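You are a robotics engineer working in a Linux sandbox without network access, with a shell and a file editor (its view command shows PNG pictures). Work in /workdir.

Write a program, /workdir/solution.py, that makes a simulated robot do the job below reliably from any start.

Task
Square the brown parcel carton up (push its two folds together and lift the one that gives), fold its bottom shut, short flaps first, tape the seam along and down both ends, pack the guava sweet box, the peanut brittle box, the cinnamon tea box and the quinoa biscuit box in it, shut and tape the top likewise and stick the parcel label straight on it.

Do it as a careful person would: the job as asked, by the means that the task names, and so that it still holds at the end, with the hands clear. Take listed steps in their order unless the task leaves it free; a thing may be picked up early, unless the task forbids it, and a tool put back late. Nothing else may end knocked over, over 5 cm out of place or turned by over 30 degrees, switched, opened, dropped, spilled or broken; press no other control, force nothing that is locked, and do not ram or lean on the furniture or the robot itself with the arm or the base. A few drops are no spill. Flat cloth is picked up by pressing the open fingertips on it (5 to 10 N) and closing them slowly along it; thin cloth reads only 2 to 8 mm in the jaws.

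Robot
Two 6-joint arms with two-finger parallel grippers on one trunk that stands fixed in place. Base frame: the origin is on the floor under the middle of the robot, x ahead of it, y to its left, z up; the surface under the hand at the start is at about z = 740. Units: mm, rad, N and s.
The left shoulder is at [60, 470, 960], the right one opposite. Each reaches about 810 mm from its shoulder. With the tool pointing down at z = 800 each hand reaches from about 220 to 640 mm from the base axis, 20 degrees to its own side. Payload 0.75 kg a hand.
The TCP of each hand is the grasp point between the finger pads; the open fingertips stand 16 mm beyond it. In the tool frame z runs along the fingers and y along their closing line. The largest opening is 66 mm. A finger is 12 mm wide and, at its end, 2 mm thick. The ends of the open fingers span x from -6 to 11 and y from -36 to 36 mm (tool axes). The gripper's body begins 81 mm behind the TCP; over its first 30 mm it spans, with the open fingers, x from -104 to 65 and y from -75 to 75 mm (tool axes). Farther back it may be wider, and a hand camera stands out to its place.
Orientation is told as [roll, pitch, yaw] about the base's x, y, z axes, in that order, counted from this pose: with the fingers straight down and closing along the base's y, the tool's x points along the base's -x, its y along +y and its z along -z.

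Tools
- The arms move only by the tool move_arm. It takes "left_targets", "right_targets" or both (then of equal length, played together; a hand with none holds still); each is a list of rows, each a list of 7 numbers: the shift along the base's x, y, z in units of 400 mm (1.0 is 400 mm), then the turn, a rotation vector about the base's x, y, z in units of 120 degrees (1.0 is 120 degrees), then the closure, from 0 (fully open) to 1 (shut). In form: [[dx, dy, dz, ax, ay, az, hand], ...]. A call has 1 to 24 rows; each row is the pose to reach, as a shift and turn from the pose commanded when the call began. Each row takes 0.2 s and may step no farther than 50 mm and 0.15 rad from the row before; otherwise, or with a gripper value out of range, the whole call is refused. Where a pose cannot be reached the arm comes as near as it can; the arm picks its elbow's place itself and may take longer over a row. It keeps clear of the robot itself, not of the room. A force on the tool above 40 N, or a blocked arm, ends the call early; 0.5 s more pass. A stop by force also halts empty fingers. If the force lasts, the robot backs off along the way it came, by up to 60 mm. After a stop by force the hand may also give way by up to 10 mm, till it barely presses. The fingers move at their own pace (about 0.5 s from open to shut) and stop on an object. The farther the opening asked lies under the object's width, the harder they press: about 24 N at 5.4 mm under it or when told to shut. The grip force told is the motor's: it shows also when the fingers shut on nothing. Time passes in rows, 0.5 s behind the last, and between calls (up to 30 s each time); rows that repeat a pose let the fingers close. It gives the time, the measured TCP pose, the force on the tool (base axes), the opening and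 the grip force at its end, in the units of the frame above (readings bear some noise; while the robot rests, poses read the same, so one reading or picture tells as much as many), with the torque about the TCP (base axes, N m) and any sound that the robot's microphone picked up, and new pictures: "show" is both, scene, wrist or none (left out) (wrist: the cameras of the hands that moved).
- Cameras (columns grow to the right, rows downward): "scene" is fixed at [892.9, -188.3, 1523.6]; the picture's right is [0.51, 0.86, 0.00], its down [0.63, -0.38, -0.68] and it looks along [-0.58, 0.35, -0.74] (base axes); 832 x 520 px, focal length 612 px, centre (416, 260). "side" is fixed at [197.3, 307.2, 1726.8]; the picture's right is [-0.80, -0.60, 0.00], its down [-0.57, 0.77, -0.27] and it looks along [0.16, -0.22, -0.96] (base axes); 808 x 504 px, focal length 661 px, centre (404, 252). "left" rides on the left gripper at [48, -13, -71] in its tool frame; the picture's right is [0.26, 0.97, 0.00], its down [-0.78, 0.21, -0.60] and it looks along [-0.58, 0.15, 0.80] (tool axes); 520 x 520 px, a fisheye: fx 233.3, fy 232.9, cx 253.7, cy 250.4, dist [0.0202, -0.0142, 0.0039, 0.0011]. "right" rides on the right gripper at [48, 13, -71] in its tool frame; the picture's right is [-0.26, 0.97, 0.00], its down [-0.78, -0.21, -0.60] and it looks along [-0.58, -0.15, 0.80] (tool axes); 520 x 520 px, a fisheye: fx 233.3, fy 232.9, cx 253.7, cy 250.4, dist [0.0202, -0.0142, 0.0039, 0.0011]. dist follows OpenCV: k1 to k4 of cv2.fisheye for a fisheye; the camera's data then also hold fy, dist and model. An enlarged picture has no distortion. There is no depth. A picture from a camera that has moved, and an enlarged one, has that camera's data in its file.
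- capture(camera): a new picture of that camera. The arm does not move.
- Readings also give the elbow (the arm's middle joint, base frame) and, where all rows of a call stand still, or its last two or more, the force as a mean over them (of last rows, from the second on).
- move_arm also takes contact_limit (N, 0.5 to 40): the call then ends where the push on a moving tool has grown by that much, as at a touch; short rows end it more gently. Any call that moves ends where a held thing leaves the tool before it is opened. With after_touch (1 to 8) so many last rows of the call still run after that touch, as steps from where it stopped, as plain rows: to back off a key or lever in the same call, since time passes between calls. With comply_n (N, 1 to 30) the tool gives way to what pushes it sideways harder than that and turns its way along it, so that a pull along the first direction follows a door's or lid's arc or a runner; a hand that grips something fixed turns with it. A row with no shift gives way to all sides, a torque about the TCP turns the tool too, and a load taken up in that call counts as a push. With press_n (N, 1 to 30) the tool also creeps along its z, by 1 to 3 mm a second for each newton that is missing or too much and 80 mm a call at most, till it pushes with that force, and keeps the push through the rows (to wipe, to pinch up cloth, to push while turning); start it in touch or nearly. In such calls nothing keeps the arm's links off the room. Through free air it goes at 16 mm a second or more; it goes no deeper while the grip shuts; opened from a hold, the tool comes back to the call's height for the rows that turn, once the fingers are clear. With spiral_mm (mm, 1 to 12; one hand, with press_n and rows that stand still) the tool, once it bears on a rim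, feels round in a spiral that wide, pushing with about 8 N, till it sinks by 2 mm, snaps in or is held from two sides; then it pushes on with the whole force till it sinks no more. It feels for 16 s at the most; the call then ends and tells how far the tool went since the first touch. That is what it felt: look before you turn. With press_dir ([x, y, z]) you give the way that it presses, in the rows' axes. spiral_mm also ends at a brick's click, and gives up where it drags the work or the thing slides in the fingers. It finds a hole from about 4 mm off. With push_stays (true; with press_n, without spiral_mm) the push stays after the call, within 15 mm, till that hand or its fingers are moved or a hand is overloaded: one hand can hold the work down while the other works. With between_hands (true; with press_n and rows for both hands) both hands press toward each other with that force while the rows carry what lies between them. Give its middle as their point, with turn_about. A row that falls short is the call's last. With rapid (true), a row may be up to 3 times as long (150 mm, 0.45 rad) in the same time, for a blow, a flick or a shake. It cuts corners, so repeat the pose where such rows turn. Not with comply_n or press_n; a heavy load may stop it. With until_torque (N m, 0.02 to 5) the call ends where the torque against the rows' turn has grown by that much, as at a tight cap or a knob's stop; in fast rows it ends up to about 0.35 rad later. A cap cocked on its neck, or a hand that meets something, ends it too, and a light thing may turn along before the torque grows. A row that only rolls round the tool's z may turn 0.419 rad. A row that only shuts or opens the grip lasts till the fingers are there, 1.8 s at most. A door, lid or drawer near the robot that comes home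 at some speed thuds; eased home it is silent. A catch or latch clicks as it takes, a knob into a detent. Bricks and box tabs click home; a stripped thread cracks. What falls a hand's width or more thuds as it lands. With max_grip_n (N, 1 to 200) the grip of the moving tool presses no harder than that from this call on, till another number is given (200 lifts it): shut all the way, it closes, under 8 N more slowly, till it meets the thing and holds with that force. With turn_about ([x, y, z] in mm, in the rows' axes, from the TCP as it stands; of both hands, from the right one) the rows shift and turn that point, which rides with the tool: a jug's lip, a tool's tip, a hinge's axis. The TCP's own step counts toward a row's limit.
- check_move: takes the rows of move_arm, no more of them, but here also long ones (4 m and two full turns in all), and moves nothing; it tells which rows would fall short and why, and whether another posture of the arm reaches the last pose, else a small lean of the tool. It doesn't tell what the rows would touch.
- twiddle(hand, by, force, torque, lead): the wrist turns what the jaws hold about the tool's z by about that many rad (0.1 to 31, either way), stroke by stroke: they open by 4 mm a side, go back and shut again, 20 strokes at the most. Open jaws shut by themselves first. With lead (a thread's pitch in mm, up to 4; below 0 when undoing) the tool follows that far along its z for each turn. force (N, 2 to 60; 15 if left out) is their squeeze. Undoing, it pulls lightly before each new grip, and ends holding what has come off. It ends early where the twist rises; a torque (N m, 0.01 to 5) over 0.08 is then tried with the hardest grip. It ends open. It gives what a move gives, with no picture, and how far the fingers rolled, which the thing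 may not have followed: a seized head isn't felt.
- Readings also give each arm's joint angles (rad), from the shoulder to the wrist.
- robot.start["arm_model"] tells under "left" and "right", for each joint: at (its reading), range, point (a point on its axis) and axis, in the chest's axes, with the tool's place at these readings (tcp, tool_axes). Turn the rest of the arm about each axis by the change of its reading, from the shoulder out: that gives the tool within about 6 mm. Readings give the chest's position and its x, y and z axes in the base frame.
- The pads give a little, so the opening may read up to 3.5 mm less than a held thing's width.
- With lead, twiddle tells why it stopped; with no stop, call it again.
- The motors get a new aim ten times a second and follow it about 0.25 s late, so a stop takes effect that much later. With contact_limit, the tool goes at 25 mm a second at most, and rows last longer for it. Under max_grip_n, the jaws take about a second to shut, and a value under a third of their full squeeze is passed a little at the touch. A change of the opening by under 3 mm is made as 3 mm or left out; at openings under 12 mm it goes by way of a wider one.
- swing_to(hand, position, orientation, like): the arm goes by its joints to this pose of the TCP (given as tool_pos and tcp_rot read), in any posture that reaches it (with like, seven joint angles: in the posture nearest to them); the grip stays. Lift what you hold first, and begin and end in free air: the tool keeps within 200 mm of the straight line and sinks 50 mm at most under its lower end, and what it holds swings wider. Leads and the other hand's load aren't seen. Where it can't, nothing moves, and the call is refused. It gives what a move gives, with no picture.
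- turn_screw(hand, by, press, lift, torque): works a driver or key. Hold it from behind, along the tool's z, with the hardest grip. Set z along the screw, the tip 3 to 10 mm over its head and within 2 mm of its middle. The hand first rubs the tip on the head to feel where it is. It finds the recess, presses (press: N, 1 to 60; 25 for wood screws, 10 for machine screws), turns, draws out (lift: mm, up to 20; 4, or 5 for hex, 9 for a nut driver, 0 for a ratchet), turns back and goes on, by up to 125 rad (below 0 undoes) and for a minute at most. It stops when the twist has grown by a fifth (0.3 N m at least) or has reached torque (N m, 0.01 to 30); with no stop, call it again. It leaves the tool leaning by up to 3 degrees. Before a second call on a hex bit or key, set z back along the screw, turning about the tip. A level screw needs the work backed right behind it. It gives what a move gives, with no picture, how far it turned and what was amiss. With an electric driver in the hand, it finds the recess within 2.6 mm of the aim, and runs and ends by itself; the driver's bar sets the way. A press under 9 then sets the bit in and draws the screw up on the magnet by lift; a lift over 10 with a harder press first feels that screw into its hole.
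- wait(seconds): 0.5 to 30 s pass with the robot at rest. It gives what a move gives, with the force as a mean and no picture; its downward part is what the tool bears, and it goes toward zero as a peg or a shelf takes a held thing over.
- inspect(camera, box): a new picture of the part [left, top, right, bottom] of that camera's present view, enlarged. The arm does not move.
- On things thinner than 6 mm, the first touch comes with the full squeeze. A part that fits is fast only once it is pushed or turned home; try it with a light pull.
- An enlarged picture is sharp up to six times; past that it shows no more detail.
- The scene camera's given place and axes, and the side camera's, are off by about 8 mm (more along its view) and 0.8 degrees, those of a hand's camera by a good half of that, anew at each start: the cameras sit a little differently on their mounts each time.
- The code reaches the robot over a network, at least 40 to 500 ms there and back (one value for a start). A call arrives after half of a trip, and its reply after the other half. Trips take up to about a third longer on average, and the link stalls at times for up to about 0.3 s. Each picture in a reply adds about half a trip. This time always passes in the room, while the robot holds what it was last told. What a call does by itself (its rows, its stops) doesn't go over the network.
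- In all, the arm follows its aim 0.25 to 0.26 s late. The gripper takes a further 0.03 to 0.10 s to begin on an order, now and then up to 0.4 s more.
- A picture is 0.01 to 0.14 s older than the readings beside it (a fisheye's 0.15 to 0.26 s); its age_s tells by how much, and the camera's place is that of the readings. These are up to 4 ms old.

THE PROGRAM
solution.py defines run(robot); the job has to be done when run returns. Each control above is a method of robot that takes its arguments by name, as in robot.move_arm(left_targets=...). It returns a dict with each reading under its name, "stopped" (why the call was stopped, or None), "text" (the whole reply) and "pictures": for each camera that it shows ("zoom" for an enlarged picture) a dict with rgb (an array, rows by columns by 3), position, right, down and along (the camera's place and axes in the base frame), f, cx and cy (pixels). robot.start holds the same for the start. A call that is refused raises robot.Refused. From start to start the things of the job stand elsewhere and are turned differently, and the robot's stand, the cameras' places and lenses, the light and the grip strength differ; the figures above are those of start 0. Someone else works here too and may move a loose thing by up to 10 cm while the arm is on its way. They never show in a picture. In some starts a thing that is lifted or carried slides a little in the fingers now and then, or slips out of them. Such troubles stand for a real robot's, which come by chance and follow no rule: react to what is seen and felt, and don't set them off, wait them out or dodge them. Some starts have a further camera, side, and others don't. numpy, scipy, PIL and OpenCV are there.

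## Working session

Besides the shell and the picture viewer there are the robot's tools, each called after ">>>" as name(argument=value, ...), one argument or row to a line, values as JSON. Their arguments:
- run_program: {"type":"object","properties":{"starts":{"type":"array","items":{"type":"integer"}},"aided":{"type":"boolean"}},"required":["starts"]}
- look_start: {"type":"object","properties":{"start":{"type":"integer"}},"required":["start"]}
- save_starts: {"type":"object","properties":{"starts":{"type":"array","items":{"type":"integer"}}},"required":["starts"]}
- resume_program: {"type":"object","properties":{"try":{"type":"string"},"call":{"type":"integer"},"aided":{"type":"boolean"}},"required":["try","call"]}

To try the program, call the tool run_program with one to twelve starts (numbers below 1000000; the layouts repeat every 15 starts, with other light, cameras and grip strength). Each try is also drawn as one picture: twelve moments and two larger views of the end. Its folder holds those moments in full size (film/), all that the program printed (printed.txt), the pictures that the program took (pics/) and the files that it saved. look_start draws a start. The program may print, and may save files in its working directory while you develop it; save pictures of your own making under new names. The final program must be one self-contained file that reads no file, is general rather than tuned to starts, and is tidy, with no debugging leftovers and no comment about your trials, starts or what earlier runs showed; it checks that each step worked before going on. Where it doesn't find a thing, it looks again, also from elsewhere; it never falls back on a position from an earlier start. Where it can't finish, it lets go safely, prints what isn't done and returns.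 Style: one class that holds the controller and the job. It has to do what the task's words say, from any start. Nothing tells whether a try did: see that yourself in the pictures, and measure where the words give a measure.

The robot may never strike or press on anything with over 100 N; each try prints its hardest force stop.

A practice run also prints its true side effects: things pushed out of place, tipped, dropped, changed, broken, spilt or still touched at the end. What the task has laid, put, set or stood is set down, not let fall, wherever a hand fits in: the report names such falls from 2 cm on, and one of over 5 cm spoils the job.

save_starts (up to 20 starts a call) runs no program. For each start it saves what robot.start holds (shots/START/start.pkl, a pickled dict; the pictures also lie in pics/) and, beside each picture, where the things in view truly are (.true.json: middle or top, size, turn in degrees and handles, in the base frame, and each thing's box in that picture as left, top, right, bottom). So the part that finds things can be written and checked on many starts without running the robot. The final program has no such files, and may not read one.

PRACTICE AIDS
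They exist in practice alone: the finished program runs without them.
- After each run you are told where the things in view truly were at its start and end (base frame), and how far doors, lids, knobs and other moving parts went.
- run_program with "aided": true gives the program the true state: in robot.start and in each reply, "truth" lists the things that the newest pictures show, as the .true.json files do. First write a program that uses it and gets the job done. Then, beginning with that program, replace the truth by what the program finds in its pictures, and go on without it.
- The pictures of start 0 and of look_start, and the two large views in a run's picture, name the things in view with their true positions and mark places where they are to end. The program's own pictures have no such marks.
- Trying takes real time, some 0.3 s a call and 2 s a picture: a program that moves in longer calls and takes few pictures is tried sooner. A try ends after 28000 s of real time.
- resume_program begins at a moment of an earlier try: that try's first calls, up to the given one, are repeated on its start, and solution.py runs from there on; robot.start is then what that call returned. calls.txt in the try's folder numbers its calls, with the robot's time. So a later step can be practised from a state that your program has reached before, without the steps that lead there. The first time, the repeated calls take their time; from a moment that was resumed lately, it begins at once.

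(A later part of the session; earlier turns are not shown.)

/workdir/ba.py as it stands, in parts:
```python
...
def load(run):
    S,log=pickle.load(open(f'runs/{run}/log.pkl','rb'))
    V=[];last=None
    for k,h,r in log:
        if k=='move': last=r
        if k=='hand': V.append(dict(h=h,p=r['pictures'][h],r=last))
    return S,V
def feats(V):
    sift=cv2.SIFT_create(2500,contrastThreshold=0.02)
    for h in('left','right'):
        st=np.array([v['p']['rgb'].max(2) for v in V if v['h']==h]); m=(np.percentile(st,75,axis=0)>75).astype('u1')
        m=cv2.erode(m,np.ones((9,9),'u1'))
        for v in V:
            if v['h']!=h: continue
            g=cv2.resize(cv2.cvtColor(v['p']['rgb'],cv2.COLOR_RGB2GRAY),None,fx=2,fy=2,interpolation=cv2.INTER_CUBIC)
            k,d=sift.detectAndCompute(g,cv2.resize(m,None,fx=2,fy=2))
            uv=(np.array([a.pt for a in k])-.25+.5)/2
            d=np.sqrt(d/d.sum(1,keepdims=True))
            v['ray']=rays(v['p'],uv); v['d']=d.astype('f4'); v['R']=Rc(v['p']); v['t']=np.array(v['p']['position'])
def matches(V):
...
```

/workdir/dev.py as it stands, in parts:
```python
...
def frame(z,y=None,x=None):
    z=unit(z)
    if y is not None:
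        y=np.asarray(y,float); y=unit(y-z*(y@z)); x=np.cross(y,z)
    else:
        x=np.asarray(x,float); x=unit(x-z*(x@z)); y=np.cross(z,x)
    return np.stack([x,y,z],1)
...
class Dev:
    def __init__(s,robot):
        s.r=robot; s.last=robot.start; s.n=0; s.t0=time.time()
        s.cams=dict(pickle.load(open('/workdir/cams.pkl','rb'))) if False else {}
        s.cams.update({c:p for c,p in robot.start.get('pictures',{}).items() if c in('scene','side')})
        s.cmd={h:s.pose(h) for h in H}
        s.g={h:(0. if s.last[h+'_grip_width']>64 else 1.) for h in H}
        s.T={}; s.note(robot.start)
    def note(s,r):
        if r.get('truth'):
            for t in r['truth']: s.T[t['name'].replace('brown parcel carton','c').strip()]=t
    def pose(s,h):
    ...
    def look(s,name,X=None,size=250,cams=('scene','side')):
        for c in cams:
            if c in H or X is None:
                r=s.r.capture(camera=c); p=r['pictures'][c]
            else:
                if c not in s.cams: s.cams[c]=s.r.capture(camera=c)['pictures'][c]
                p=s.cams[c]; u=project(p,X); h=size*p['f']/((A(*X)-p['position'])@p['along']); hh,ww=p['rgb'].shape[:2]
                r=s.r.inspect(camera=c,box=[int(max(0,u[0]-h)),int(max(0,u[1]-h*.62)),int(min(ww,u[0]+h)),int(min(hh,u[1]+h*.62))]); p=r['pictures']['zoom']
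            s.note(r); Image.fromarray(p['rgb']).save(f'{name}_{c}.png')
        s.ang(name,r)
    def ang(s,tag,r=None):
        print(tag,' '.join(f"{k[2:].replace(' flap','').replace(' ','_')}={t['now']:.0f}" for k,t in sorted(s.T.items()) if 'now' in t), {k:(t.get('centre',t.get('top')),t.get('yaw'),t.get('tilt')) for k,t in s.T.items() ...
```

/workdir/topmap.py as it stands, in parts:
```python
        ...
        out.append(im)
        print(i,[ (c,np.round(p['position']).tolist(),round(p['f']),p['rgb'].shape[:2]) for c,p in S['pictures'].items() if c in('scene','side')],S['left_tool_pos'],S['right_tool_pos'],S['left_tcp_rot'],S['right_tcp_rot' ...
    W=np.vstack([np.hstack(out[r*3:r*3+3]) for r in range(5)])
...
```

```bash
cd /workdir; mkdir -p src; cat > src/00_head.py <<'EOF'
"""Square, tape, pack, close and label a parcel carton with two arms.

Lengths are mm, forces N and angles rad unless a name or a docstring says degrees.
A pose is a pair (position, rotation matrix) in the base frame.
"""
from collections import namedtuple

import cv2
import numpy as np
from scipy import ndimage
from scipy.optimize import least_squares
from scipy.spatial.transform import Rotation

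HANDS = ("left", "right")
X, Y, Z = np.eye(3)
DOWN = np.diag([-1.0, 1.0, -1.0])
TABLE = 740.0

# Arm: link lengths, joint ranges and the stiffness of the joint servos (N mm / rad).
UPPER_ARM = np.array([59.55, 0.0, 300.0])
FOREARM, HAND_LENGTH, FINGERTIP = 300.0, 199.8, 16.0
JOINT_RANGE = np.array([[-3.05, 3.05], [-1.81, 1.22], [0.04, 3.10],
                        [-3.05, 3.05], [-1.83, 2.19], [-3.05, 3.05]])
STIFFNESS = np.array([150.0, 330.0, 220.0, 40.0, 100.0, 40.0]) * 1e3
OPEN, SHUT = 0.0, 1.0

Step = namedtuple("Step", "p R grip push joints", defaults=(None,) * 5)
Step.__doc__ = """A waypoint of one hand. None keeps the last value; push is the force that the hand is
to exert there; with joints (True or a posture) the way there is straight in joint space."""


class Trouble(Exception):
    """A step of the job has not worked and cannot be repeated."""


def vec(*values):
    return np.array(values, float)


def unit(v):
    v = np.asarray(v, float)
    return v / np.linalg.norm(v, axis=-1, keepdims=True)


def turn(axis, degrees):
    return Rotation.from_rotvec(unit(axis) * np.radians(degrees)).as_matrix()


def rotvec(R):
    return Rotation.from_matrix(R).as_rotvec()


def from_rotvec(v):
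    return Rotation.from_rotvec(v).as_matrix()


def heading(degrees):
    return vec(np.cos(np.radians(degrees)), np.sin(np.radians(degrees)), 0.0)


def bearing(v):
    return float(np.degrees(np.arctan2(v[1], v[0])))


def wrap(degrees, period=360.0):
    return (degrees + period / 2) % period - period / 2


def leaning(toward, degrees):
    """The direction that leans from straight down toward a level direction."""
    return unit(toward) * np.sin(np.radians(degrees)) - Z * np.cos(np.radians(degrees))


def tool_axes(z, x=None, y=None):
    """The tool orientation with the fingers along z and its x or y as near as can be to the one given."""
    z = unit(z)
    if x is not None:
        x = unit(x - z * (z @ x))
        return np.stack([x, np.cross(z, x), z], 1)
    y = unit(y - z * (z @ y))
    return np.stack([np.cross(y, z), y, z], 1)


def about(axis, angle):
    c, s = np.cos(angle), np.sin(angle)
    R = np.eye(3)
    i, j = (axis + 1) % 3, (axis + 2) % 3
    R[i, i], R[i, j], R[j, i], R[j, j] = c, -s, s, c
    return R


def side_of(hand):
    return -1.0 if hand == "left" else 1.0


def shoulder(hand):
    return vec(60.0, -470.0 * side_of(hand), 960.0)


def arm_chain(hand, q):
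    """Points on and directions of the six joint axes, and the tool's pose."""
    s = side_of(hand)
    waist = about(2, s * q[0])
    elbow = shoulder(hand) + waist @ about(1, q[1]) @ UPPER_ARM
    fore = waist @ about(1, q[1] + q[2] - np.pi / 2)
    wrist = elbow + FOREARM * fore[:, 0]
    rolled = fore @ about(0, s * q[3])
    last = rolled @ about(1, q[4]) @ about(0, s * q[5])
    points = np.array([shoulder(hand), shoulder(hand), elbow, wrist, wrist, wrist])
    axes = np.array([s * Z, waist[:, 1], waist[:, 1], s * fore[:, 0], rolled[:, 1], s * last[:, 0]])
    return points, axes, wrist + HAND_LENGTH * last[:, 0], last @ about(1, np.pi / 2)


def forward(hand, q):
    return arm_chain(hand, q)[2:]


def jacobian(hand, q):
    points, axes, p, _ = arm_chain(hand, q)
    return np.vstack([np.cross(axes, p - points).T, axes.T])


def inverse(hand, p, R, near=None):
    """Elbow-up joint angles for a pose (nearest to a posture, else with the least forearm roll)."""
    s = side_of(hand)
    w = p - HAND_LENGTH * R[:, 2] - shoulder(hand)
    upper, reach = np.linalg.norm(UPPER_ARM), np.linalg.norm(w)
    if not 60 < reach < upper + FOREARM - 0.2:
        return None
    offset = np.arctan2(UPPER_ARM[0], UPPER_ARM[2])
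    waist = np.arctan2(w[1], w[0])
    lift = (np.arctan2(np.hypot(w[0], w[1]), w[2]) - offset
            - np.arccos((upper ** 2 + reach ** 2 - FOREARM ** 2) / (2 * upper * reach)))
    bend = np.pi + offset - np.arccos((upper ** 2 + FOREARM ** 2 - reach ** 2) / (2 * upper * FOREARM))
    M = (about(2, waist) @ about(1, lift + bend - np.pi / 2)).T @ R @ about(1, -np.pi / 2)
    postures = []
    for f in (1, -1):
        q = vec(s * waist, lift, bend, s * np.arctan2(f * M[1, 0], -f * M[2, 0]),
                f * np.arccos(np.clip(M[0, 0], -1, 1)), s * np.arctan2(f * M[0, 1], f * M[0, 2]))
        if near is not None:
            q[[3, 5]] += 2 * np.pi * np.round((near - q)[[3, 5]] / (2 * np.pi))
        postures.append(q)
    return min(postures, key=lambda q: abs(q[3]) if near is None else np.abs(q - near).sum())


def within_range(q, margin=0.0):
    return q is not None and bool(np.all(q > JOINT_RANGE[:, 0] + margin) and np.all(q < JOINT_RANGE[:, 1] - margin))


def project(view, points):
    """Pixel coordinates (pixel middles at whole numbers) of points in a view."""
    d = (np.asarray(points, float) - view["p"]) @ view["R"]
    if view["dist"] is None:
        scale = 1 / np.maximum(d[..., 2], 1e-6)
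    else:
        r = np.hypot(d[..., 0], d[..., 1]) + 1e-9
        angle = np.arctan2(r, d[..., 2])
        scale = angle * np.polyval([*view["dist"][::-1], 1.0], np.minimum(angle, 1.7) ** 2) / r
    return view["centre"] + view["focal"] * d[..., :2] * scale[..., None]


def camera_rays(view, pixels):
    """Unit rays through pixels, in the camera's own axes."""
    m = (np.asarray(pixels, float) - view["centre"]) / view["focal"]
    if view["dist"] is None:
        return unit(np.concatenate([m, np.ones_like(m[..., :1])], -1))
    r = np.linalg.norm(m, axis=-1, keepdims=True) + 1e-9
    angle = r
    for _ in range(8):
        angle = r / np.polyval([*view["dist"][::-1], 1.0], angle ** 2)
    return np.concatenate([np.sin(angle) * m / r, np.cos(angle)], -1)


EOF
cat > src/10_control.py <<'EOF'
class ParcelPacker:
    def __init__(self, robot):
        self.robot = robot
        self.reading = robot.start
        self.zero = {h: np.zeros(6) for h in HANDS}
        self.mount = {h: np.zeros(6) for h in HANDS}
        self.grip = {h: OPEN for h in HANDS}
        self.push = {h: np.zeros(3) for h in HANDS}
        self.slack = {h: np.zeros(6) for h in HANDS}
        self.trim = {h: np.zeros(6) for h in HANDS}
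        self.aim = {h: self.joints(h) for h in HANDS}
        self.command = {h: self.read_pose(h) for h in HANDS}
        self.synced = {h: False for h in HANDS}

    # ------------------------------------------------------------------ readings

    def call(self, name, **arguments):
        reply = getattr(self.robot, name)(**arguments)
        if "left_tool_pos" in reply:
            self.reading = reply
        return reply

    def read_pose(self, hand):
        angles = self.reading[hand + "_tcp_rot"]
        return vec(*self.reading[hand + "_tool_pos"]), Rotation.from_euler("xyz", angles).as_matrix() @ DOWN

    def read_joints(self, hand):
        q = vec(*self.reading[hand + "_joint angles"])[[0, 1, 3, 4, 5, 6]]
        for _ in range(2):
            p, R = forward(hand, q)
            told_p, told_R = self.read_pose(hand)
            J = jacobian(hand, q) * vec(1, 1, 1, 200, 200, 200)[:, None]
            gap = np.r_[told_p - p, 200 * rotvec(told_R @ R.T)]
            q = q + np.linalg.solve(J.T @ J + 400 * np.eye(6), J.T @ gap)
        return q

    def joints(self, hand):
        return self.read_joints(hand) + self.zero[hand]

    def pose(self, hand):
        """Where the tool truly is."""
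        return forward(hand, self.joints(hand))

    def aimed(self, hand):
        """Where the tool was last sent."""
        return forward(hand, self.aim[hand])

    def force(self, hand):
        return vec(*self.reading[hand + "_wrist_force"])

    def width(self, hand):
        return self.reading[hand + "_grip_width"]

    # ------------------------------------------------------------------ motion

    def motor_aim(self, hand, q, slack, push):
        """The motor angles that bring the joints to q against sag, friction and a force on the tool."""
        points = arm_chain(hand, q)[0]
        reach = np.hypot(*(points[3] - points[0])[:2])
        friction = vec(0.002, 0.003 + 2.5e-5 * reach, 0.008, 0.003, 0.005, 0.003)
        sag = vec(0.0, friction[1], 0.009, 0.0, 0.0, 0.0)
        give = jacobian(hand, q)[:3].T @ push / STIFFNESS
        return q - self.zero[hand] - sag + friction * slack + give + self.trim[hand]

    def trace(self, hand, q, step, fractions):
        """The postures at some fractions of the way from q to a waypoint; None if one is out of reach."""
        p0, R0 = forward(hand, q)
        p1 = p0 if step.p is None else step.p
        R1 = R0 if step.R is None else step.R
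        if step.joints is not None:
            goal = inverse(hand, p1, R1) if step.joints is True else step.joints
            return [q + (goal - q) * f for f in fractions] if within_range(goal) else None
        spin, way = rotvec(R1 @ R0.T), []
        for f in fractions:
            q = inverse(hand, p0 + (p1 - p0) * f, from_rotvec(spin * f) @ R0, q)
            if not within_range(q):
                return None
            way.append(q)
        return way

    def plan(self, paths, pace, spin):
        """Cuts the waypoints of one or both hands into rows of (posture, grip, push)."""
        rows = {h: [(self.aim[h], self.grip[h], self.push[h])] for h in paths}
        for i in range(max(map(len, paths.values()))):
            steps = {h: path[i] if i < len(path) else Step() for h, path in paths.items()}
            count = 1
            for h, step in steps.items():
                q, _, push = rows[h][-1]
                way = self.trace(h, q, step, np.linspace(0, 1, 9))
                if way is None:
                    raise Trouble(f"the {h} hand cannot reach {np.round(step.p if step.p is not None else 0)}")
                for a, b in zip(way, way[1:]):
                    (pa, Ra), (pb, Rb) = forward(h, a), forward(h, b)
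                    count = max(count, 8 * np.linalg.norm(pb - pa) / pace, 8 * np.abs(b - a).max() / 0.25,
                                8 * np.linalg.norm(rotvec(Rb @ Ra.T)) / spin)
                if step.push is not None:
                    count = max(count, np.linalg.norm(step.push - push) / 4)
            fractions = np.linspace(0, 1, int(np.ceil(count - 1e-3)) + 1)[1:]
            for h, step in steps.items():
                q, grip, push = rows[h][-1]
                way = self.trace(h, q, step, fractions)
                if way is None:
                    raise Trouble(f"the {h} hand cannot follow its way")
                end = push if step.push is None else step.push
                rows[h] += [(q, grip if step.grip is None else step.grip, push + (end - push) * f)
                            for q, f in zip(way, fractions)]
        return {h: r[1:] for h, r in rows.items()}

    def move(self, left=None, right=None, pace=30.0, spin=0.11, dwell=0, **options):
        """Moves along waypoints at pace mm and spin rad a row. Tells whether the end was reached."""
        paths = {h: [p] if isinstance(p, Step) else list(p) for h, p in zip(HANDS, (left, right)) if p is not None}
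        rows = self.plan(paths, pace, spin)
        rows = {h: r + r[-1:] * dwell for h, r in rows.items()}
        total = len(next(iter(rows.values())))
        size = int(np.ceil(total / np.ceil(total / 22)))
        return all(self.play({h: r[i:i + size] for h, r in rows.items()}, options) for i in range(0, total, size))

    def play(self, rows, options):
        targets, ends = {}, {}
        for h, path in rows.items():
            (p0, R0), q0, slack = self.command[h], self.aim[h], self.slack[h]
            last_p, last_R = p0, R0
            targets[h + "_targets"] = []
            for q, grip, push in path:
                slack, q0 = np.clip(slack + (q - q0) / 0.003, -1, 1), q
                p, R = forward(h, self.motor_aim(h, q, slack, push))
                shift, spin = p - last_p, rotvec(R @ last_R.T)
                last_p = last_p + shift * min(1.0, 49 / (np.linalg.norm(shift) + 1e-9))
                last_R = from_rotvec(spin * min(1.0, 0.147 / (np.linalg.norm(spin) + 1e-9))) @ last_R
                targets[h + "_targets"].append(
                    [*map(float, (last_p - p0) / 400), *map(float, rotvec(last_R @ R0.T) / np.radians(120)), float(grip)])
            ends[h] = (last_p, last_R), slack
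        reply = self.call("move_arm", **targets, **options)
        reached = not reply["stopped"] and "out of reach" not in reply["text"]
        for h, path in rows.items():
            self.aim[h], self.grip[h], self.push[h] = path[-1]
            self.command[h], self.slack[h] = ends[h]
            if not reached:
                self.aim[h], self.push[h] = self.joints(h), np.zeros(3)
                self.command[h], self.synced[h] = self.read_pose(h), False
        return reached

    def sync(self, hand):
        """In free air: makes the robot's commanded pose known exactly."""
        if self.synced[hand]:
            return
        q = self.motor_aim(hand, self.aim[hand], self.slack[hand], np.zeros(3))
        p, R = forward(hand, q)
        try:
            self.call("swing_to", hand=hand, position=p.tolist(), like=np.insert(q, 2, 0.0).tolist(),
                      orientation=Rotation.from_matrix(R @ DOWN).as_euler("xyz").tolist())
        except self.robot.Refused:
            return
        self.command[hand], self.synced[hand] = (p, R), True

    # ------------------------------------------------------------------ cameras

    def look(self, hand):
        """A picture of a hand's camera, placed where that camera truly is."""
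        picture = self.call("capture", camera=hand)["pictures"][hand]
        p, R = self.read_pose(hand)
        u, _, vt = np.linalg.svd(np.stack([picture[k] for k in ("right", "down", "along")], 1))
        view = dict(hand=hand, rgb=picture["rgb"], q=self.read_joints(hand),
                    on_tool=(R.T @ (picture["position"] - p), R.T @ u @ vt),
                    focal=vec(picture["f"], picture["fy"]), centre=vec(picture["cx"], picture["cy"]) - 0.5,
                    dist=list(picture["dist"]))
        return self.place(view)

    def place(self, view):
        p, R = forward(view["hand"], view["q"] + self.zero[view["hand"]])
        mount = self.mount[view["hand"]]
        view["tool"] = p, R
        view["p"] = p + R @ (view["on_tool"][0] + mount[:3])
        view["R"] = R @ from_rotvec(mount[3:]) @ view["on_tool"][1]
        return view

    def calibrate(self, views):
        """Fits the joints' zero points and the cameras' mounts to the features that the views share."""
        sift, found = cv2.SIFT_create(1800, contrastThreshold=0.02), []
        for view in views:
            grey = cv2.resize(cv2.cvtColor(view["rgb"], cv2.COLOR_RGB2GRAY), None, fx=2, fy=2,
                              interpolation=cv2.INTER_CUBIC)
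            keys, marks = sift.detectAndCompute(grey, None)
            pixels = (np.array([k.pt for k in keys]) - 0.75) / 2
            found.append((pixels, camera_rays(view, pixels), np.sqrt(marks / marks.sum(1, keepdims=True))))
        first, second, rays_a, rays_b = [], [], [], []
        for i, (pixels, rays, marks) in enumerate(found):
            for j, (pixels_j, rays_j, marks_j) in enumerate(found[:i]):
                if np.linalg.norm(views[i]["p"] - views[j]["p"]) < 25:
                    continue
                likeness = marks @ marks_j.T
                best = likeness.argmax(1)
                gaps = np.sqrt(np.maximum(2 - 2 * np.partition(likeness, -2, axis=1)[:, -2:], 1e-6))
                good = np.flatnonzero((gaps[:, 1] < 0.75 * gaps[:, 0])
                                      & (likeness.argmax(0)[best] == np.arange(len(best)))
                                      & (np.linalg.norm(pixels - pixels_j[best], axis=1) > 4))
                first += [i] * len(good)
                second += [j] * len(good)
                rays_a.append(rays[good])
                rays_b.append(rays_j[best[good]])
        rays_a, rays_b, first, second = np.vstack(rays_a), np.vstack(rays_b), np.array(first), np.array(second)
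        spread = np.tile(np.r_[np.radians([0.4, 0.4, 0.4, 2, 2, 2]), 3, 3, 3, np.radians([0.4, 0.4, 0.4])], 2)

        def misfit(x):
            for h, part in zip(HANDS, (x * spread).reshape(2, 12)):
                self.zero[h], self.mount[h] = part[:6], part[6:]
            places, axes = (np.array([self.place(v)[k] for v in views]) for k in "pR")
            a = np.einsum("nij,nj->ni", axes[first], rays_a)
            b = np.einsum("nij,nj->ni", axes[second], rays_b)
            base = unit(places[second] - places[first])
            na, nb = np.cross(base, a), np.cross(base, b)
            return (na * b).sum(1) / np.sqrt((na ** 2).sum(1) + (nb ** 2).sum(1) + 1e-4)

        x = np.zeros(24)
        for scale in (0.06, 0.04, 0.03, 0.02, 0.015, 0.01, 0.007, 0.005, 0.003, 0.002, 0.002, 0.002, 0.002):
            r = misfit(x)
            J = np.stack([(misfit(x + 1e-3 * e) - r) / 1e-3 for e in np.eye(24)], 1)
            weight = 0.3 / (1 + (r / scale) ** 2) ** 2 / scale ** 2
            x = x - np.linalg.solve(J.T @ (J * weight[:, None]) + np.eye(24), J.T @ (weight * r) + x)
        return int((np.abs(misfit(x)) < 0.003).sum())

EOF
cat > src/20_survey.py <<'EOF'
    # ------------------------------------------------------------------ survey

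    def tour(self):
        """Looks at the table with both hands from many sides and calibrates on those pictures."""
        self.move(*(Step(self.pose(h)[0] * vec(1, 1, 0) + 1040 * Z) for h in HANDS))
        for h in HANDS:
            self.sync(h)
        # x, y, z, lean (degrees), the way it leans, and the hand's turn about the upright
        stations = {
            "left": [(330, 330, 1060, 0, 0, 0), (400, 600, 930, 0, 0, 0), (330, 560, 960, 35, -70, -40),
                     (420, 430, 930, 25, 180, -100), (470, 280, 900, 20, -60, -130), (400, 150, 920, 40, -70, -60),
                     (480, 200, 900, 30, 0, 10), (440, 380, 920, 25, 80, 80), (340, 250, 1000, 10, 180, 30)],
            "right": [(330, -260, 1040, 0, 0, 0), (350, -130, 920, 0, 0, 0), (440, -100, 930, 35, 40, 60),
                      (480, -200, 900, 20, 100, 130), (400, -280, 900, 30, 90, 90), (330, -330, 930, 20, 180, 30),
                      (450, -260, 900, 25, -40, -50), (400, -180, 900, 15, 180, -20), (330, -200, 1000, 15, 60, 40)]}
        views = []
        for pair in zip(*stations.values()):
            self.move(*(Step(vec(x, y, z), turn(np.cross(heading(way), Z), lean) @ turn(Z, spin) @ DOWN, joints=True)
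                        for x, y, z, lean, way, spin in pair), dwell=2)
            views += [self.look(h) for h in HANDS]
        matches = self.calibrate(views)
        for h in HANDS:
            self.aim[h] = self.aim[h] + self.zero[h]
        return views, matches

EOF
cat > build.py <<'EOF'
import glob,sys
s=''.join(open(f).read() for f in sorted(glob.glob('/workdir/src/*.py')))
open('/workdir/job.py','w').write(s)
EOF
cat > dv.py <<'EOF'
import sys,time,pickle,os,glob,copy
sys.path.insert(0,'/workdir')
from job import *
from PIL import Image
np.set_printoptions(precision=1,suppress=True,linewidth=220)
SKIP=('robot','t0','log','T','reading','ncall','verbose')
def start_key(s): return tuple(np.round(s['pictures']['scene']['position']).astype(int))
class D(ParcelPacker):
    """dev wrapper: logging, checkpoints, truth"""
    def __init__(s,robot,ck=None):
        s.log=[]; s.t0=time.time(); s.T={}; s.ncall=0; s.verbose=True
        if ck is None:
            super().__init__(robot); s.cams={c:{k:v for k,v in p.items() if k!='rgb'}|{'shape':p['rgb'].shape} for c,p in robot.start['pictures'].items() if c in('scene','side')}; s.key=start_key(robot.start)
        else:
            st=pickle.load(open(f'/workdir/runs/{ck}.ck','rb')); s.robot=robot
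            s.__dict__.update(st)
            if 'left_tool_pos' in robot.start: s.reading=robot.start
        s.note(robot.start)
    def note(s,r):
        for t in r.get('truth') or []: s.T[t['name'].replace('brown parcel carton','c').strip()]=t
    def call(s,name,**a):
        r=super().call(name,**a); s.ncall+=1; s.note(r)
        if r.get('stopped') or 'out of reach' in r.get('text',''):
            print('  !!',s.ncall,[l[:170] for l in r['text'].split('\n') if 'stopped' in l or 'reach' in l])
        for l in r.get('text','').split('\n'):
            if 'sound' in l or 'hear' in l: print('  sound',s.ncall,l)
        return r
    def play(s,rows,options):
        ok=super().play(rows,options)
        s.log.append(dict(n=s.ncall,ok=ok,hands=list(rows),reading={k:v for k,v in s.reading.items() if k not in('pictures','text','truth')},
            **{k:copy.deepcopy(getattr(s,k)) for k in('aim','command','slack','push','synced','zero')}))
        return ok
    def ck(s,name):
        pickle.dump({k:v for k,v in s.__dict__.items() if k not in('robot','t0','log','verbose')}|{'reading':{k:v for k,v in s.reading.items() if k!='pictures'}},open(f'{name}.ck','wb'))
        pickle.dump(s.log,open('moves.pkl','wb'))
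        print('CK',name,'call',s.ncall)
    def cached(s):
        """calibration of this start from an earlier tour"""
        s.zero,s.mount=pickle.load(open('/workdir/cal.pkl','rb'))[s.key]
        for h in HANDS: s.aim[h]=s.joints(h); s.sync(h)
    def rep(s,tag,hs=HANDS):
        o=f"{tag} #{s.ncall} t={s.reading['clock']:.0f}/{time.time()-s.t0:.0f}"
        for h in hs:
            p,R=s.pose(h); c,Rc=s.aimed(h)
            o+=f" |{h[0]} {p} e={p-c} er={np.degrees(rotvec(R@Rc.T))} F={s.force(h)} w={s.width(h)}"
        print(o)
    def see(s,name,P=None,size=280,cams=('scene','side')):
        for c in cams:
            if c in HANDS or P is None: p=s.call('capture',camera=c)['pictures'][c]
            else:
                p=s.cams[c]; d=np.asarray(P,float)-p['position']; z=d@p['along']; u=(p['cx']+p['f']*(d@p['right'])/z,p['cy']+p['f']*(d@p['down'])/z); h=size*p['f']/z; hh,ww=p['shape'][:2]
                p=s.call('inspect',camera=c,box=[int(max(0,u[0]-h)),int(max(0,u[1]-h*.62)),int(min(ww,u[0]+h)),int(min(hh,u[1]+h*.62))])['pictures']['zoom']
            Image.fromarray(p['rgb']).save(f'{name}_{c}.png')
        s.ang(name)
    def ang(s,tag):
        g=lambda k:('%.0f'%s.T[k]['now'] if k in s.T else '?')
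        c=s.T.get('c',{}); i=s.T.get('c inside',{})
        if s.T: print(f"{tag}: wall {g('c left wall')}/{g('c right wall')}",*[e+' '+','.join(w[0].upper()+g(f'c {w} {e} flap') for w in('left','right','front','back')) for e in('bottom','top')],'c',c.get('centre'),c.get('yaw'),c.get('tilt'),'in',i.get('top'),i.get('yaw'))
EOF
python3 build.py; cat > /tmp/t.py <<'EOF'
import sys; sys.path.insert(0,'/workdir')
from job import *
import re
np.set_printoptions(precision=2,suppress=True,linewidth=220)
src=open('/workdir/src/20_survey.py').read(); st=eval(re.search(r'stations = (\{.*?\})',src,re.S).group(1))
for h in st:
    for x,y,z,lean,way,spin in st[h]:
        q=inverse(h,vec(x,y,z),turn(np.cross(heading(way), Z), lean) @ turn(Z, spin) @ DOWN); print(h,q,within_range(q,.1))
EOF
python3 /tmp/t.py; cat > solution.py <<'EOF'
import sys; sys.path.insert(0,'/workdir')
from dv import *
def run(robot):
    d=D(robot); views,m=d.tour(); d.rep('end'); print(m); d.ck('tour')
    pickle.dump((d.key,d.zero,d.mount,views,d.T),open('views.pkl','wb'))
EOF
```

```text
left [ 0.48 -0.18  1.77  0.    1.55  0.48] True
left [-0.37  0.1   1.89 -0.    1.15 -0.37] True
left [-0.71 -0.07  2.13  0.58  1.37 -1.61] True
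left [ 0.09  0.38  1.56  0.04  1.64 -1.66] True
left [ 0.33  0.26  1.82  0.31  0.82 -2.12] True
left [ 0.59  0.18  2.01  0.85  0.53 -1.12] True
left [ 0.7   0.35  1.74 -0.52  0.71  1.22] True
left [ 0.44  0.26  1.77 -0.44  1.26  2.01] True
left [0.61 0.1  1.66 0.1  1.53 1.12] True
right [ 0.66 -0.06  1.7   0.    1.49  0.66] True
right [0.86 0.37 1.54 0.   1.24 0.86] True
right [ 0.79  0.31  1.73 -0.11  0.5  -0.17] True
right [ 0.44  0.5   1.43  0.37  1.14 -1.98] True
right [ 0.26  0.16  2.03  0.65  0.92 -1.71] True
right [ 0.39  0.13  1.9   0.13  1.44 -0.17] True
right [ 0.68  0.34  1.73 -0.5   1.05  1.8 ] True
right [0.64 0.53 1.37 0.16 1.46 0.95] True
right [ 0.75 -0.06  1.87  0.09  1.09  0.02] True
```

>>> run_program(
  starts=[11,0,5,8],
  aided=true,
)

```text
start 11: the program ran to its end; ended at 41 s after 30 calls; force stops 0; side effects: none; picture: runs/011_start11/film.png
truly, at the start (base frame, mm): brown parcel carton middle [372.0, 294.0, 742.0], turned -88.0 degrees; guava sweet box middle [328.0, -54.0, 768.0], turned -89.0 degrees; brown parcel carton inside top [328.0, 292.0, 818.0], turned -88.0 degrees; peanut brittle box middle [331.0, -166.0, 766.0], turned -89.0 degrees; cinnamon tea box middle [414.0, -52.0, 769.0], turned -89.0 degrees; quinoa biscuit box middle [417.0, -164.0, 767.0], turned -89.0 degrees; parcel label middle [533.0, -31.0, 815.0], turned -110.0 degrees; brown parcel carton left top flap middle [456.0, 332.0, 748.0], turned to 0.0 degrees (shut 90.0, open 0.0); brown parcel carton left wall middle [371.0, 329.0, 748.0], turned to 2.0 degrees (shut 90.0, open 0.0); brown parcel carton front top flap middle [461.0, 297.0, 742.0], turned to 0.0 degrees (shut 90.0, open 0.0); goods board middle [373.0,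 -109.0, 744.0], turned -89.0 degrees; brown parcel carton left bottom flap middle [286.0, 326.0, 748.0], turned to 0.0 degrees (shut 90.0, open 0.0); brown parcel carton back bottom flap middle [289.0, 141.0, 751.0], turned to 0.0 degrees (shut 90.0, open 0.0); brown parcel carton front bottom flap middle [283.0, 291.0, 742.0], turned to 0.0 degrees (shut 90.0, open 0.0); brown parcel carton back wall middle [378.0, 144.0, 751.0], turned to 178.0 degrees (shut 90.0, open 0.0); brown parcel carton back top flap middle [466.0, 147.0, 751.0], turned to 0.0 degrees (shut 90.0, open 0.0)
truly, at the end (base frame, mm): brown parcel carton middle [372.0, 294.0, 742.0], turned -88.0 degrees; guava sweet box middle [328.0, -54.0, 768.0], turned -89.0 degrees; brown parcel carton inside top [328.0, 292.0, 818.0], turned -88.0 degrees; peanut brittle box middle [331.0, -166.0, 766.0], turned -89.0 degrees; cinnamon tea box middle [414.0, -52.0, 769.0], turned -89.0 degrees; quinoa biscuit box middle [417.0, -164.0, 767.0], turned -89.0 degrees; parcel label middle [533.0, -31.0, 815.0], turned -110.0 degrees; brown parcel carton left wall middle [371.0, 329.0, 748.0], turned to 2.0 degrees (shut 90.0, open 0.0); brown parcel carton front bottom flap middle [283.0, 291.0, 742.0], turned to 0.0 degrees (shut 90.0, open 0.0); brown parcel carton left bottom flap middle [286.0, 326.0, 748.0], turned to 0.0 degrees (shut 90.0, open 0.0); brown parcel carton back wall middle [378.0, 144.0, 751.0], turned to 178.0 degrees (shut 90.0, open 0.0); goods board middle [373.0, -109.0, 744.0], turned -89.0 degrees; brown parcel carton back bottom flap middle [289.0, 141.0, 751.0], turned to 0.0 degrees (shut 90.0, open 0.0); brown parcel carton left top flap middle [456.0, 332.0, 748.0], turned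 to 0.0 degrees (shut 90.0, open 0.0); brown parcel carton front top flap middle [461.0, 297.0, 742.0], turned to 0.0 degrees (shut 90.0, open 0.0); brown parcel carton right wall middle [379.0, 109.0, 744.0], turned to 2.0 degrees (shut 90.0, open 0.0)
truly, parts that move: brown parcel carton left top flap turns from 90 (shut) to 0 (open) degrees: 0 at the start, 0 to 0 on the way, 0 at the end; brown parcel carton left wall turns from 90 (shut) to 0 (open) degrees: 2 at the start, 2 to 2 on the way, 2 at the end; brown parcel carton front top flap turns from 90 (shut) to 0 (open) degrees: 0 at the start, 0 to 0 on the way, 0 at the end; brown parcel carton left bottom flap turns from 90 (shut) to 0 (open) degrees: 0 at the start, 0 to 0 on the way, 0 at the end; brown parcel carton back bottom flap turns from 90 (shut) to 0 (open) degrees: 0 at the start, 0 to 0 on the way, 0 at the end; brown parcel carton front bottom flap turns from 90 (shut) to 0 (open) degrees: 0 at the start, 0 to 0 on the way, 0 at the end; brown parcel carton back wall turns from 90 (shut) to 0 (open) degrees: 178 at the start, 178 to 178 on the way, 178 at the end; brown parcel carton back top flap turns from 90 (shut) to 0 (open) degrees: 0 at the start, 0 to 0 on the way, 0 at the end
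end #30 t=40/55 |l [ 338.8  249.8 1002.5] e=[ 0.4 -0.1  0.8] er=[ 0.   0.1 -0.1] F=[ 0.   0.2 -3.8] w=66.1 |r [ 325.3 -203.8 1001.2] e=[ 0.1 -0.7 -0.3] er=[-0.1 -0.1  0. ] F=[4.4 4.4 0.4] w=66.1
2038
CK tour call 30

start 0: the program ran to its end; ended at 49 s after 30 calls; force stops 0; side effects: none; picture: runs/011_start0/film.png
truly, at the start (base frame, mm): guava sweet box middle [348.0, -59.0, 768.0], turned -92.0 degrees; brown parcel carton inside top [374.0, 258.0, 818.0], turned -56.0 degrees; peanut brittle box middle [344.0, -171.0, 766.0], turned -92.0 degrees; cinnamon tea box middle [434.0, -62.0, 769.0], turned -92.0 degrees; quinoa biscuit box middle [430.0, -174.0, 767.0], turned -92.0 degrees; parcel label middle [548.0, -21.0, 815.0], turned -96.0 degrees; brown parcel carton left top flap middle [462.0, 359.0, 748.0], turned to 0.0 degrees (shut 90.0, open 0.0); brown parcel carton left wall middle [391.0, 312.0, 748.0], turned to 2.0 degrees (shut 90.0, open 0.0); brown parcel carton front top flap middle [485.0, 332.0, 742.0], turned to 0.0 degrees (shut 90.0, open 0.0); goods board middle [389.0, -116.0, 744.0], turned -92.0 degrees; brown parcel carton left bottom flap middle [321.0, 265.0, 748.0], turned to 0.0 degrees (shut 90.0, open 0.0); brown parcel carton front bottom flap middle [337.0, 234.0, 742.0], turned to 0.0 degrees (shut 90.0, open 0.0); brown parcel carton back top flap middle [568.0, 207.0, 751.0], turned to 0.0 degrees (shut 90.0, open 0.0); brown parcel carton back wall middle [494.0, 158.0, 751.0], turned to 178.0 degrees (shut 90.0, open 0.0); red tape gun middle [452.0, 592.0, 769.0], turned -2.0 degrees; brown parcel carton back bottom flap middle [420.0, 109.0, 751.0], turned to 0.0 degrees (shut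 90.0, open 0.0)
truly, at the end (base frame, mm): guava sweet box middle [348.0, -59.0, 768.0], turned -92.0 degrees; brown parcel carton inside top [374.0, 258.0, 818.0], turned -56.0 degrees; peanut brittle box middle [344.0, -171.0, 766.0], turned -92.0 degrees; cinnamon tea box middle [434.0, -62.0, 769.0], turned -92.0 degrees; quinoa biscuit box middle [430.0, -174.0, 767.0], turned -92.0 degrees; parcel label middle [548.0, -21.0, 815.0], turned -96.0 degrees; brown parcel carton left bottom flap middle [321.0, 265.0, 748.0], turned to 0.0 degrees (shut 90.0, open 0.0); brown parcel carton front bottom flap middle [337.0, 234.0, 742.0], turned to 0.0 degrees (shut 90.0, open 0.0); brown parcel carton left wall middle [391.0, 312.0, 748.0], turned to 2.0 degrees (shut 90.0, open 0.0); goods board middle [389.0, -116.0, 744.0], turned -92.0 degrees; brown parcel carton back bottom flap middle [420.0, 109.0, 751.0], turned to 0.0 degrees (shut 90.0, open 0.0); brown parcel carton left top flap middle [462.0, 359.0, 748.0], turned to 0.0 degrees (shut 90.0, open 0.0); brown parcel carton front top flap middle [485.0, 332.0, 742.0], turned to 0.0 degrees (shut 90.0, open 0.0); brown parcel carton back wall middle [494.0, 158.0, 751.0], turned to 178.0 degrees (shut 90.0, open 0.0); brown parcel carton right wall middle [514.0, 129.0, 744.0], turned to 2.0 degrees (shut 90.0, open 0.0); brown parcel carton back top flap middle [568.0, 207.0, 751.0], turned to 0.0 degrees (shut 90.0, open 0.0)
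truly, parts that move: brown parcel carton left top flap turns from 90 (shut) to 0 (open) degrees: 0 at the start, 0 to 0 on the way, 0 at the end; brown parcel carton left wall turns from 90 (shut) to 0 (open) degrees: 2 at the start, 2 to 2 on the way, 2 at the end; brown parcel carton front top flap turns from 90 (shut) to 0 (open) degrees: 0 at the start, 0 to 0 on the way, 0 at the end; brown parcel carton left bottom flap turns from 90 (shut) to 0 (open) degrees: 0 at the start, 0 to 0 on the way, 0 at the end; brown parcel carton front bottom flap turns from 90 (shut) to 0 (open) degrees: 0 at the start, 0 to 0 on the way, 0 at the end; brown parcel carton back top flap turns from 90 (shut) to 0 (open) degrees: 0 at the start, 0 to 0 on the way, 0 at the end; brown parcel carton back wall turns from 90 (shut) to 0 (open) degrees: 178 at the start, 178 to 178 on the way, 178 at the end; brown parcel carton back bottom flap turns from 90 (shut) to 0 (open) degrees: 0 at the start, 0 to 0 on the way, 0 at the end
end #30 t=47/60 |l [338.  255.9 999.4] e=[ 0.7 -1.5  0.1] er=[-0.1  0.  -0.1] F=[ 1.2 -0.4 -2.3] w=66.0 |r [ 331.7 -201.   998.2] e=[ 0.9  0.1 -0.5] er=[-0.2 -0.1 -0.1] F=[4.1 3.5 0.9] w=66.0
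2027
CK tour call 30

start 5: the program crashed; ended at 0 s after 0 calls; force stops 0; side effects: none; picture: runs/011_start5/film.png
truly, at the start (base frame, mm): guava sweet box middle [405.0, -127.0, 768.0], turned 81.0 degrees; brown parcel carton inside top [388.0, 371.0, 818.0], turned -73.0 degrees; peanut brittle box middle [423.0, -16.0, 766.0], turned 81.0 degrees; cinnamon tea box middle [320.0, -113.0, 769.0], turned 81.0 degrees; quinoa biscuit box middle [338.0, -3.0, 767.0], turned 81.0 degrees; parcel label middle [544.0, 32.0, 815.0], turned -77.0 degrees; goods board middle [371.0, -65.0, 744.0], turned 81.0 degrees; brown parcel carton right bottom flap middle [404.0, 183.0, 744.0], turned to -0.0 degrees (shut 90.0, open 0.0); brown parcel carton back bottom flap middle [390.0, 215.0, 751.0], turned to 0.0 degrees (shut 90.0, open 0.0); brown parcel carton left bottom flap middle [339.0, 393.0, 748.0], turned to 0.0 degrees (shut 90.0, open 0.0); brown parcel carton front bottom flap middle [345.0, 358.0, 742.0], turned to 0.0 degrees (shut 90.0, open 0.0); label feeder middle [569.0, 38.0, 777.0], turned -77.0 degrees; brown parcel carton left wall middle [420.0, 418.0, 748.0], turned to 2.0 degrees (shut 90.0, open 0.0); brown parcel carton right wall middle [485.0, 208.0, 744.0], turned to 2.0 degrees (shut 90.0, open 0.0); brown parcel carton back wall middle [475.0, 241.0, 751.0], turned to 178.0 degrees (shut 90.0, open 0.0); brown parcel carton left top flap middle [501.0, 443.0, 748.0], turned to 0.0 degrees (shut 90.0, open 0.0)
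truly, at the end (base frame, mm): guava sweet box middle [405.0, -127.0, 768.0], turned 81.0 degrees; brown parcel carton inside top [388.0, 371.0, 818.0], turned -73.0 degrees; peanut brittle box middle [423.0, -16.0, 766.0], turned 81.0 degrees; cinnamon tea box middle [320.0, -113.0, 769.0], turned 81.0 degrees; quinoa biscuit box middle [338.0, -3.0, 767.0], turned 81.0 degrees; parcel label middle [544.0, 32.0, 815.0], turned -77.0 degrees; goods board middle [371.0, -65.0, 744.0], turned 81.0 degrees; brown parcel carton right bottom flap middle [404.0, 183.0, 744.0], turned to -0.0 degrees (shut 90.0, open 0.0); brown parcel carton back bottom flap middle [390.0, 215.0, 751.0], turned to 0.0 degrees (shut 90.0, open 0.0); brown parcel carton left bottom flap middle [339.0, 393.0, 748.0], turned to 0.0 degrees (shut 90.0, open 0.0); brown parcel carton front bottom flap middle [345.0, 358.0, 742.0], turned to 0.0 degrees (shut 90.0, open 0.0); label feeder middle [569.0, 38.0, 777.0], turned -77.0 degrees; brown parcel carton left wall middle [420.0, 418.0, 748.0], turned to 2.0 degrees (shut 90.0, open 0.0); brown parcel carton right wall middle [485.0, 208.0, 744.0], turned to 2.0 degrees (shut 90.0, open 0.0); brown parcel carton back wall middle [475.0, 241.0, 751.0], turned to 178.0 degrees (shut 90.0, open 0.0); brown parcel carton left top flap middle [501.0, 443.0, 748.0], turned to 0.0 degrees (shut 90.0, open 0.0)
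truly, parts that move: brown parcel carton right bottom flap turns from 90 (shut) to 0 (open) degrees: -0 at the start, -0 to -0 on the way, -0 at the end; brown parcel carton back bottom flap turns from 90 (shut) to 0 (open) degrees: 0 at the start, 0 to 0 on the way, 0 at the end; brown parcel carton left bottom flap turns from 90 (shut) to 0 (open) degrees: 0 at the start, 0 to 0 on the way, 0 at the end; brown parcel carton front bottom flap turns from 90 (shut) to 0 (open) degrees: 0 at the start, 0 to 0 on the way, 0 at the end; brown parcel carton left wall turns from 90 (shut) to 0 (open) degrees: 2 at the start, 2 to 2 on the way, 2 at the end; brown parcel carton right wall turns from 90 (shut) to 0 (open) degrees: 2 at the start, 2 to 2 on the way, 2 at the end; brown parcel carton back wall turns from 90 (shut) to 0 (open) degrees: 178 at the start, 178 to 178 on the way, 178 at the end; brown parcel carton left top flap turns from 90 (shut) to 0 (open) degrees: 0 at the start, 0 to 0 on the way, 0 at the end
Traceback (most recent call last):
  File "solution.py", line 4, in run
    d=D(robot); views,m=d.tour(); d.rep('end'); print(m); d.ck('tour')
                        ~~~~~~^^
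  File "/workdir/job.py", line 399, in tour
    self.move(*(Step(self.pose(h)[0] * vec(1, 1, 0) + 1040 * Z) for h in HANDS))
    ~~~~~~~~~^^^^^^^^^^^^^^^^^^^^^^^^^^^^^^^^^^^^^^^^^^^^^^^^^^^^^^^^^^^^^^^^^^^
  File "/workdir/job.py", line 285, in move
    rows = self.plan(paths, pace, spin)
  File "/workdir/job.py", line 264, in plan
    raise Trouble(f"the {h} hand cannot reach {np.round(step.p if step.p is not None else 0)}")
job.Trouble: the right hand cannot reach [ 287.   18. 1040.]

start 8: the program ran to its end; ended at 46 s after 30 calls; force stops 0; side effects: none; picture: runs/011_start8/film.png
truly, at the start (base frame, mm): brown parcel carton middle [523.0, 269.0, 742.0], turned -120.0 degrees; guava sweet box middle [429.0, -81.0, 768.0], turned -111.0 degrees; brown parcel carton inside top [484.0, 291.0, 818.0], turned -120.0 degrees; peanut brittle box middle [389.0, -186.0, 766.0], turned -111.0 degrees; cinnamon tea box middle [509.0, -112.0, 769.0], turned -111.0 degrees; quinoa biscuit box middle [469.0, -217.0, 767.0], turned -111.0 degrees; parcel label middle [646.0, -82.0, 815.0], turned -88.0 degrees; brown parcel carton back bottom flap middle [371.0, 183.0, 751.0], turned to 0.0 degrees (shut 90.0, open 0.0); brown parcel carton right bottom flap middle [357.0, 151.0, 744.0], turned to -0.0 degrees (shut 90.0, open 0.0); brown parcel carton back wall middle [448.0, 139.0, 751.0], turned to 178.0 degrees (shut 90.0, open 0.0); brown parcel carton right wall middle [431.0, 108.0, 744.0], turned to 2.0 degrees (shut 90.0, open 0.0); brown parcel carton front bottom flap middle [446.0, 313.0, 742.0], turned to 0.0 degrees (shut 90.0, open 0.0); goods board middle [449.0, -149.0, 744.0], turned -111.0 degrees; brown parcel carton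 left bottom flap middle [466.0, 342.0, 748.0], turned to 0.0 degrees (shut 90.0, open 0.0); brown parcel carton back top flap middle [526.0, 95.0, 751.0], turned to 0.0 degrees (shut 90.0, open 0.0); brown parcel carton left wall middle [540.0, 299.0, 748.0], turned to 2.0 degrees (shut 90.0, open 0.0)
truly, at the end (base frame, mm): brown parcel carton middle [523.0, 269.0, 742.0], turned -120.0 degrees; guava sweet box middle [429.0, -81.0, 768.0], turned -111.0 degrees; brown parcel carton inside top [484.0, 291.0, 818.0], turned -120.0 degrees; peanut brittle box middle [389.0, -186.0, 766.0], turned -111.0 degrees; cinnamon tea box middle [509.0, -112.0, 769.0], turned -111.0 degrees; quinoa biscuit box middle [469.0, -217.0, 767.0], turned -111.0 degrees; parcel label middle [646.0, -82.0, 815.0], turned -88.0 degrees; brown parcel carton back bottom flap middle [371.0, 183.0, 751.0], turned to 0.0 degrees (shut 90.0, open 0.0); brown parcel carton right bottom flap middle [357.0, 151.0, 744.0], turned to -0.0 degrees (shut 90.0, open 0.0); goods board middle [449.0, -149.0, 744.0], turned -111.0 degrees; brown parcel carton front bottom flap middle [446.0, 313.0, 742.0], turned to 0.0 degrees (shut 90.0, open 0.0); brown parcel carton back wall middle [448.0, 139.0, 751.0], turned to 178.0 degrees (shut 90.0, open 0.0); brown parcel carton left bottom flap middle [466.0, 342.0, 748.0], turned to 0.0 degrees (shut 90.0, open 0.0); brown parcel carton right wall middle [431.0, 108.0, 744.0], turned to 2.0 degrees (shut 90.0, open 0.0); brown parcel carton left wall middle [540.0, 299.0, 748.0], turned to 2.0 degrees (shut 90.0, open 0.0); brown parcel carton back top flap middle [526.0, 95.0, 751.0], turned to 0.0 degrees (shut 90.0, open 0.0)
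truly, parts that move: brown parcel carton back bottom flap turns from 90 (shut) to 0 (open) degrees: 0 at the start, 0 to 0 on the way, 0 at the end; brown parcel carton right bottom flap turns from 90 (shut) to 0 (open) degrees: -0 at the start, -0 to -0 on the way, -0 at the end; brown parcel carton back wall turns from 90 (shut) to 0 (open) degrees: 178 at the start, 178 to 178 on the way, 178 at the end; brown parcel carton right wall turns from 90 (shut) to 0 (open) degrees: 2 at the start, 2 to 2 on the way, 2 at the end; brown parcel carton front bottom flap turns from 90 (shut) to 0 (open) degrees: 0 at the start, 0 to 0 on the way, 0 at the end; brown parcel carton left bottom flap turns from 90 (shut) to 0 (open) degrees: 0 at the start, 0 to 0 on the way, 0 at the end; brown parcel carton back top flap turns from 90 (shut) to 0 (open) degrees: 0 at the start, 0 to 0 on the way, 0 at the end; brown parcel carton left wall turns from 90 (shut) to 0 (open) degrees: 2 at the start, 2 to 2 on the way, 2 at the end
end #30 t=44/58 |l [ 337.8  247.2 1003.9] e=[-0.3  0.5  1.8] er=[-0.3 -0.1 -0. ] F=[-0.1 -0.4 -2.9] w=65.9 |r [ 331.3 -199.4  999.4] e=[ 0.7 -0.6 -1.1] er=[-0.3 -0.   0. ] F=[3.7 3.2 0.3] w=65.9
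2580
CK tour call 30
```

```bash
cd /workdir; cat > getcal.py <<'EOF'
import glob,pickle,os,sys
from job import *
from PIL import Image
np.set_printoptions(precision=2,suppress=True,linewidth=220)
cal={}
for f in sorted(glob.glob('runs/*/views.pkl')):
    key,zero,mount,views,T=pickle.load(open(f,'rb')); cal[key]=(zero,mount)
    if len(sys.argv)>1 and sys.argv[1] in f:
        print(f,*[f"{np.degrees(zero[h])} {mount[h][:3]} {np.degrees(mount[h][3:])}" for h in HANDS],sep='\n   ')
pickle.dump(cal,open('cal.pkl','wb'))
EOF
python3 getcal.py 011; python3 - <<'EOF'
from job import *
import pickle
from PIL import Image
out=[]
for st in (11,8):
    key,zero,mount,views,T=pickle.load(open(f'runs/011_start{st}/views.pkl','rb'))
    for v in (views[0],views[2],views[10],views[3],views[5],views[12]):
        im=cv2.resize(v['rgb'],None,fx=1,fy=1)
        for n,t in T.items():
            if 'size' in t and 'centre' in t and ('box' in n or 'label'==n[-5:] or n=='c'):
                c=vec(*t['centre']); sx,sy,sz=t['size']; R=turn(Z,t['yaw'])
                P=[c+R@vec(a*sx/2,b*sy/2,sz/2) for a,b in((1,1),(1,-1),(-1,-1),(-1,1))]
                for u in project(v,P): cv2.circle(im,tuple(np.round(u*4).astype(int)),6,(0,255,255),-1,cv2.LINE_AA,2)
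        bw=T['c back wall']; Pr=vec(*bw['pivot']); u=unit(vec(*bw['centre'])*[1,1,0]-Pr*[1,1,0]); w=np.cross(u,Z)
        for P in (Pr+w*126.5+u*3+4*Z,Pr-w*126.5+u*3+4*Z,Pr+w*123+u*367-2*Z,Pr-w*123+u*367-2*Z):
            cv2.circle(im,tuple(np.round(project(v,P)*4).astype(int)),6,(0,0,255),-1,cv2.LINE_AA,2)
        out.append(im)
Image.fromarray(np.vstack([np.hstack(out[i:i+3]) for i in (0,3,6)])).save('v/a.png')
EOF
```

```text
runs/011_start0/views.pkl
   [-0.24 -0.07  0.35 -0.88  1.42 -2.81] [ 1.33  0.64 -2.76] [-0.2   0.04  0.1 ]
   [ 1.34  0.33 -0.29 -3.33  0.42 -1.43] [-2.35  0.95 -1.46] [ 0.7   0.38 -0.08]
runs/011_start11/views.pkl
   [ 0.16 -0.31  0.07 -0.01  0.18  2.45] [1.06 1.97 1.17] [ 0.57 -0.26 -0.13]
   [-0.33 -0.15 -0.31  0.94  2.1   0.26] [ 0.23 -5.47  2.97] [ 0.24 -0.21  0.09]
runs/011_start8/views.pkl
   [-0.65 -0.08 -0.11  2.27  0.15 -1.42] [ 2.12  0.86 -2.04] [ 0.13 -0.31  0.04]
   [-0.13 -0.16  0.22  0.46 -0.69  0.12] [ 8.74  1.05 -9.28] [-0.24  0.04  0.03]
```

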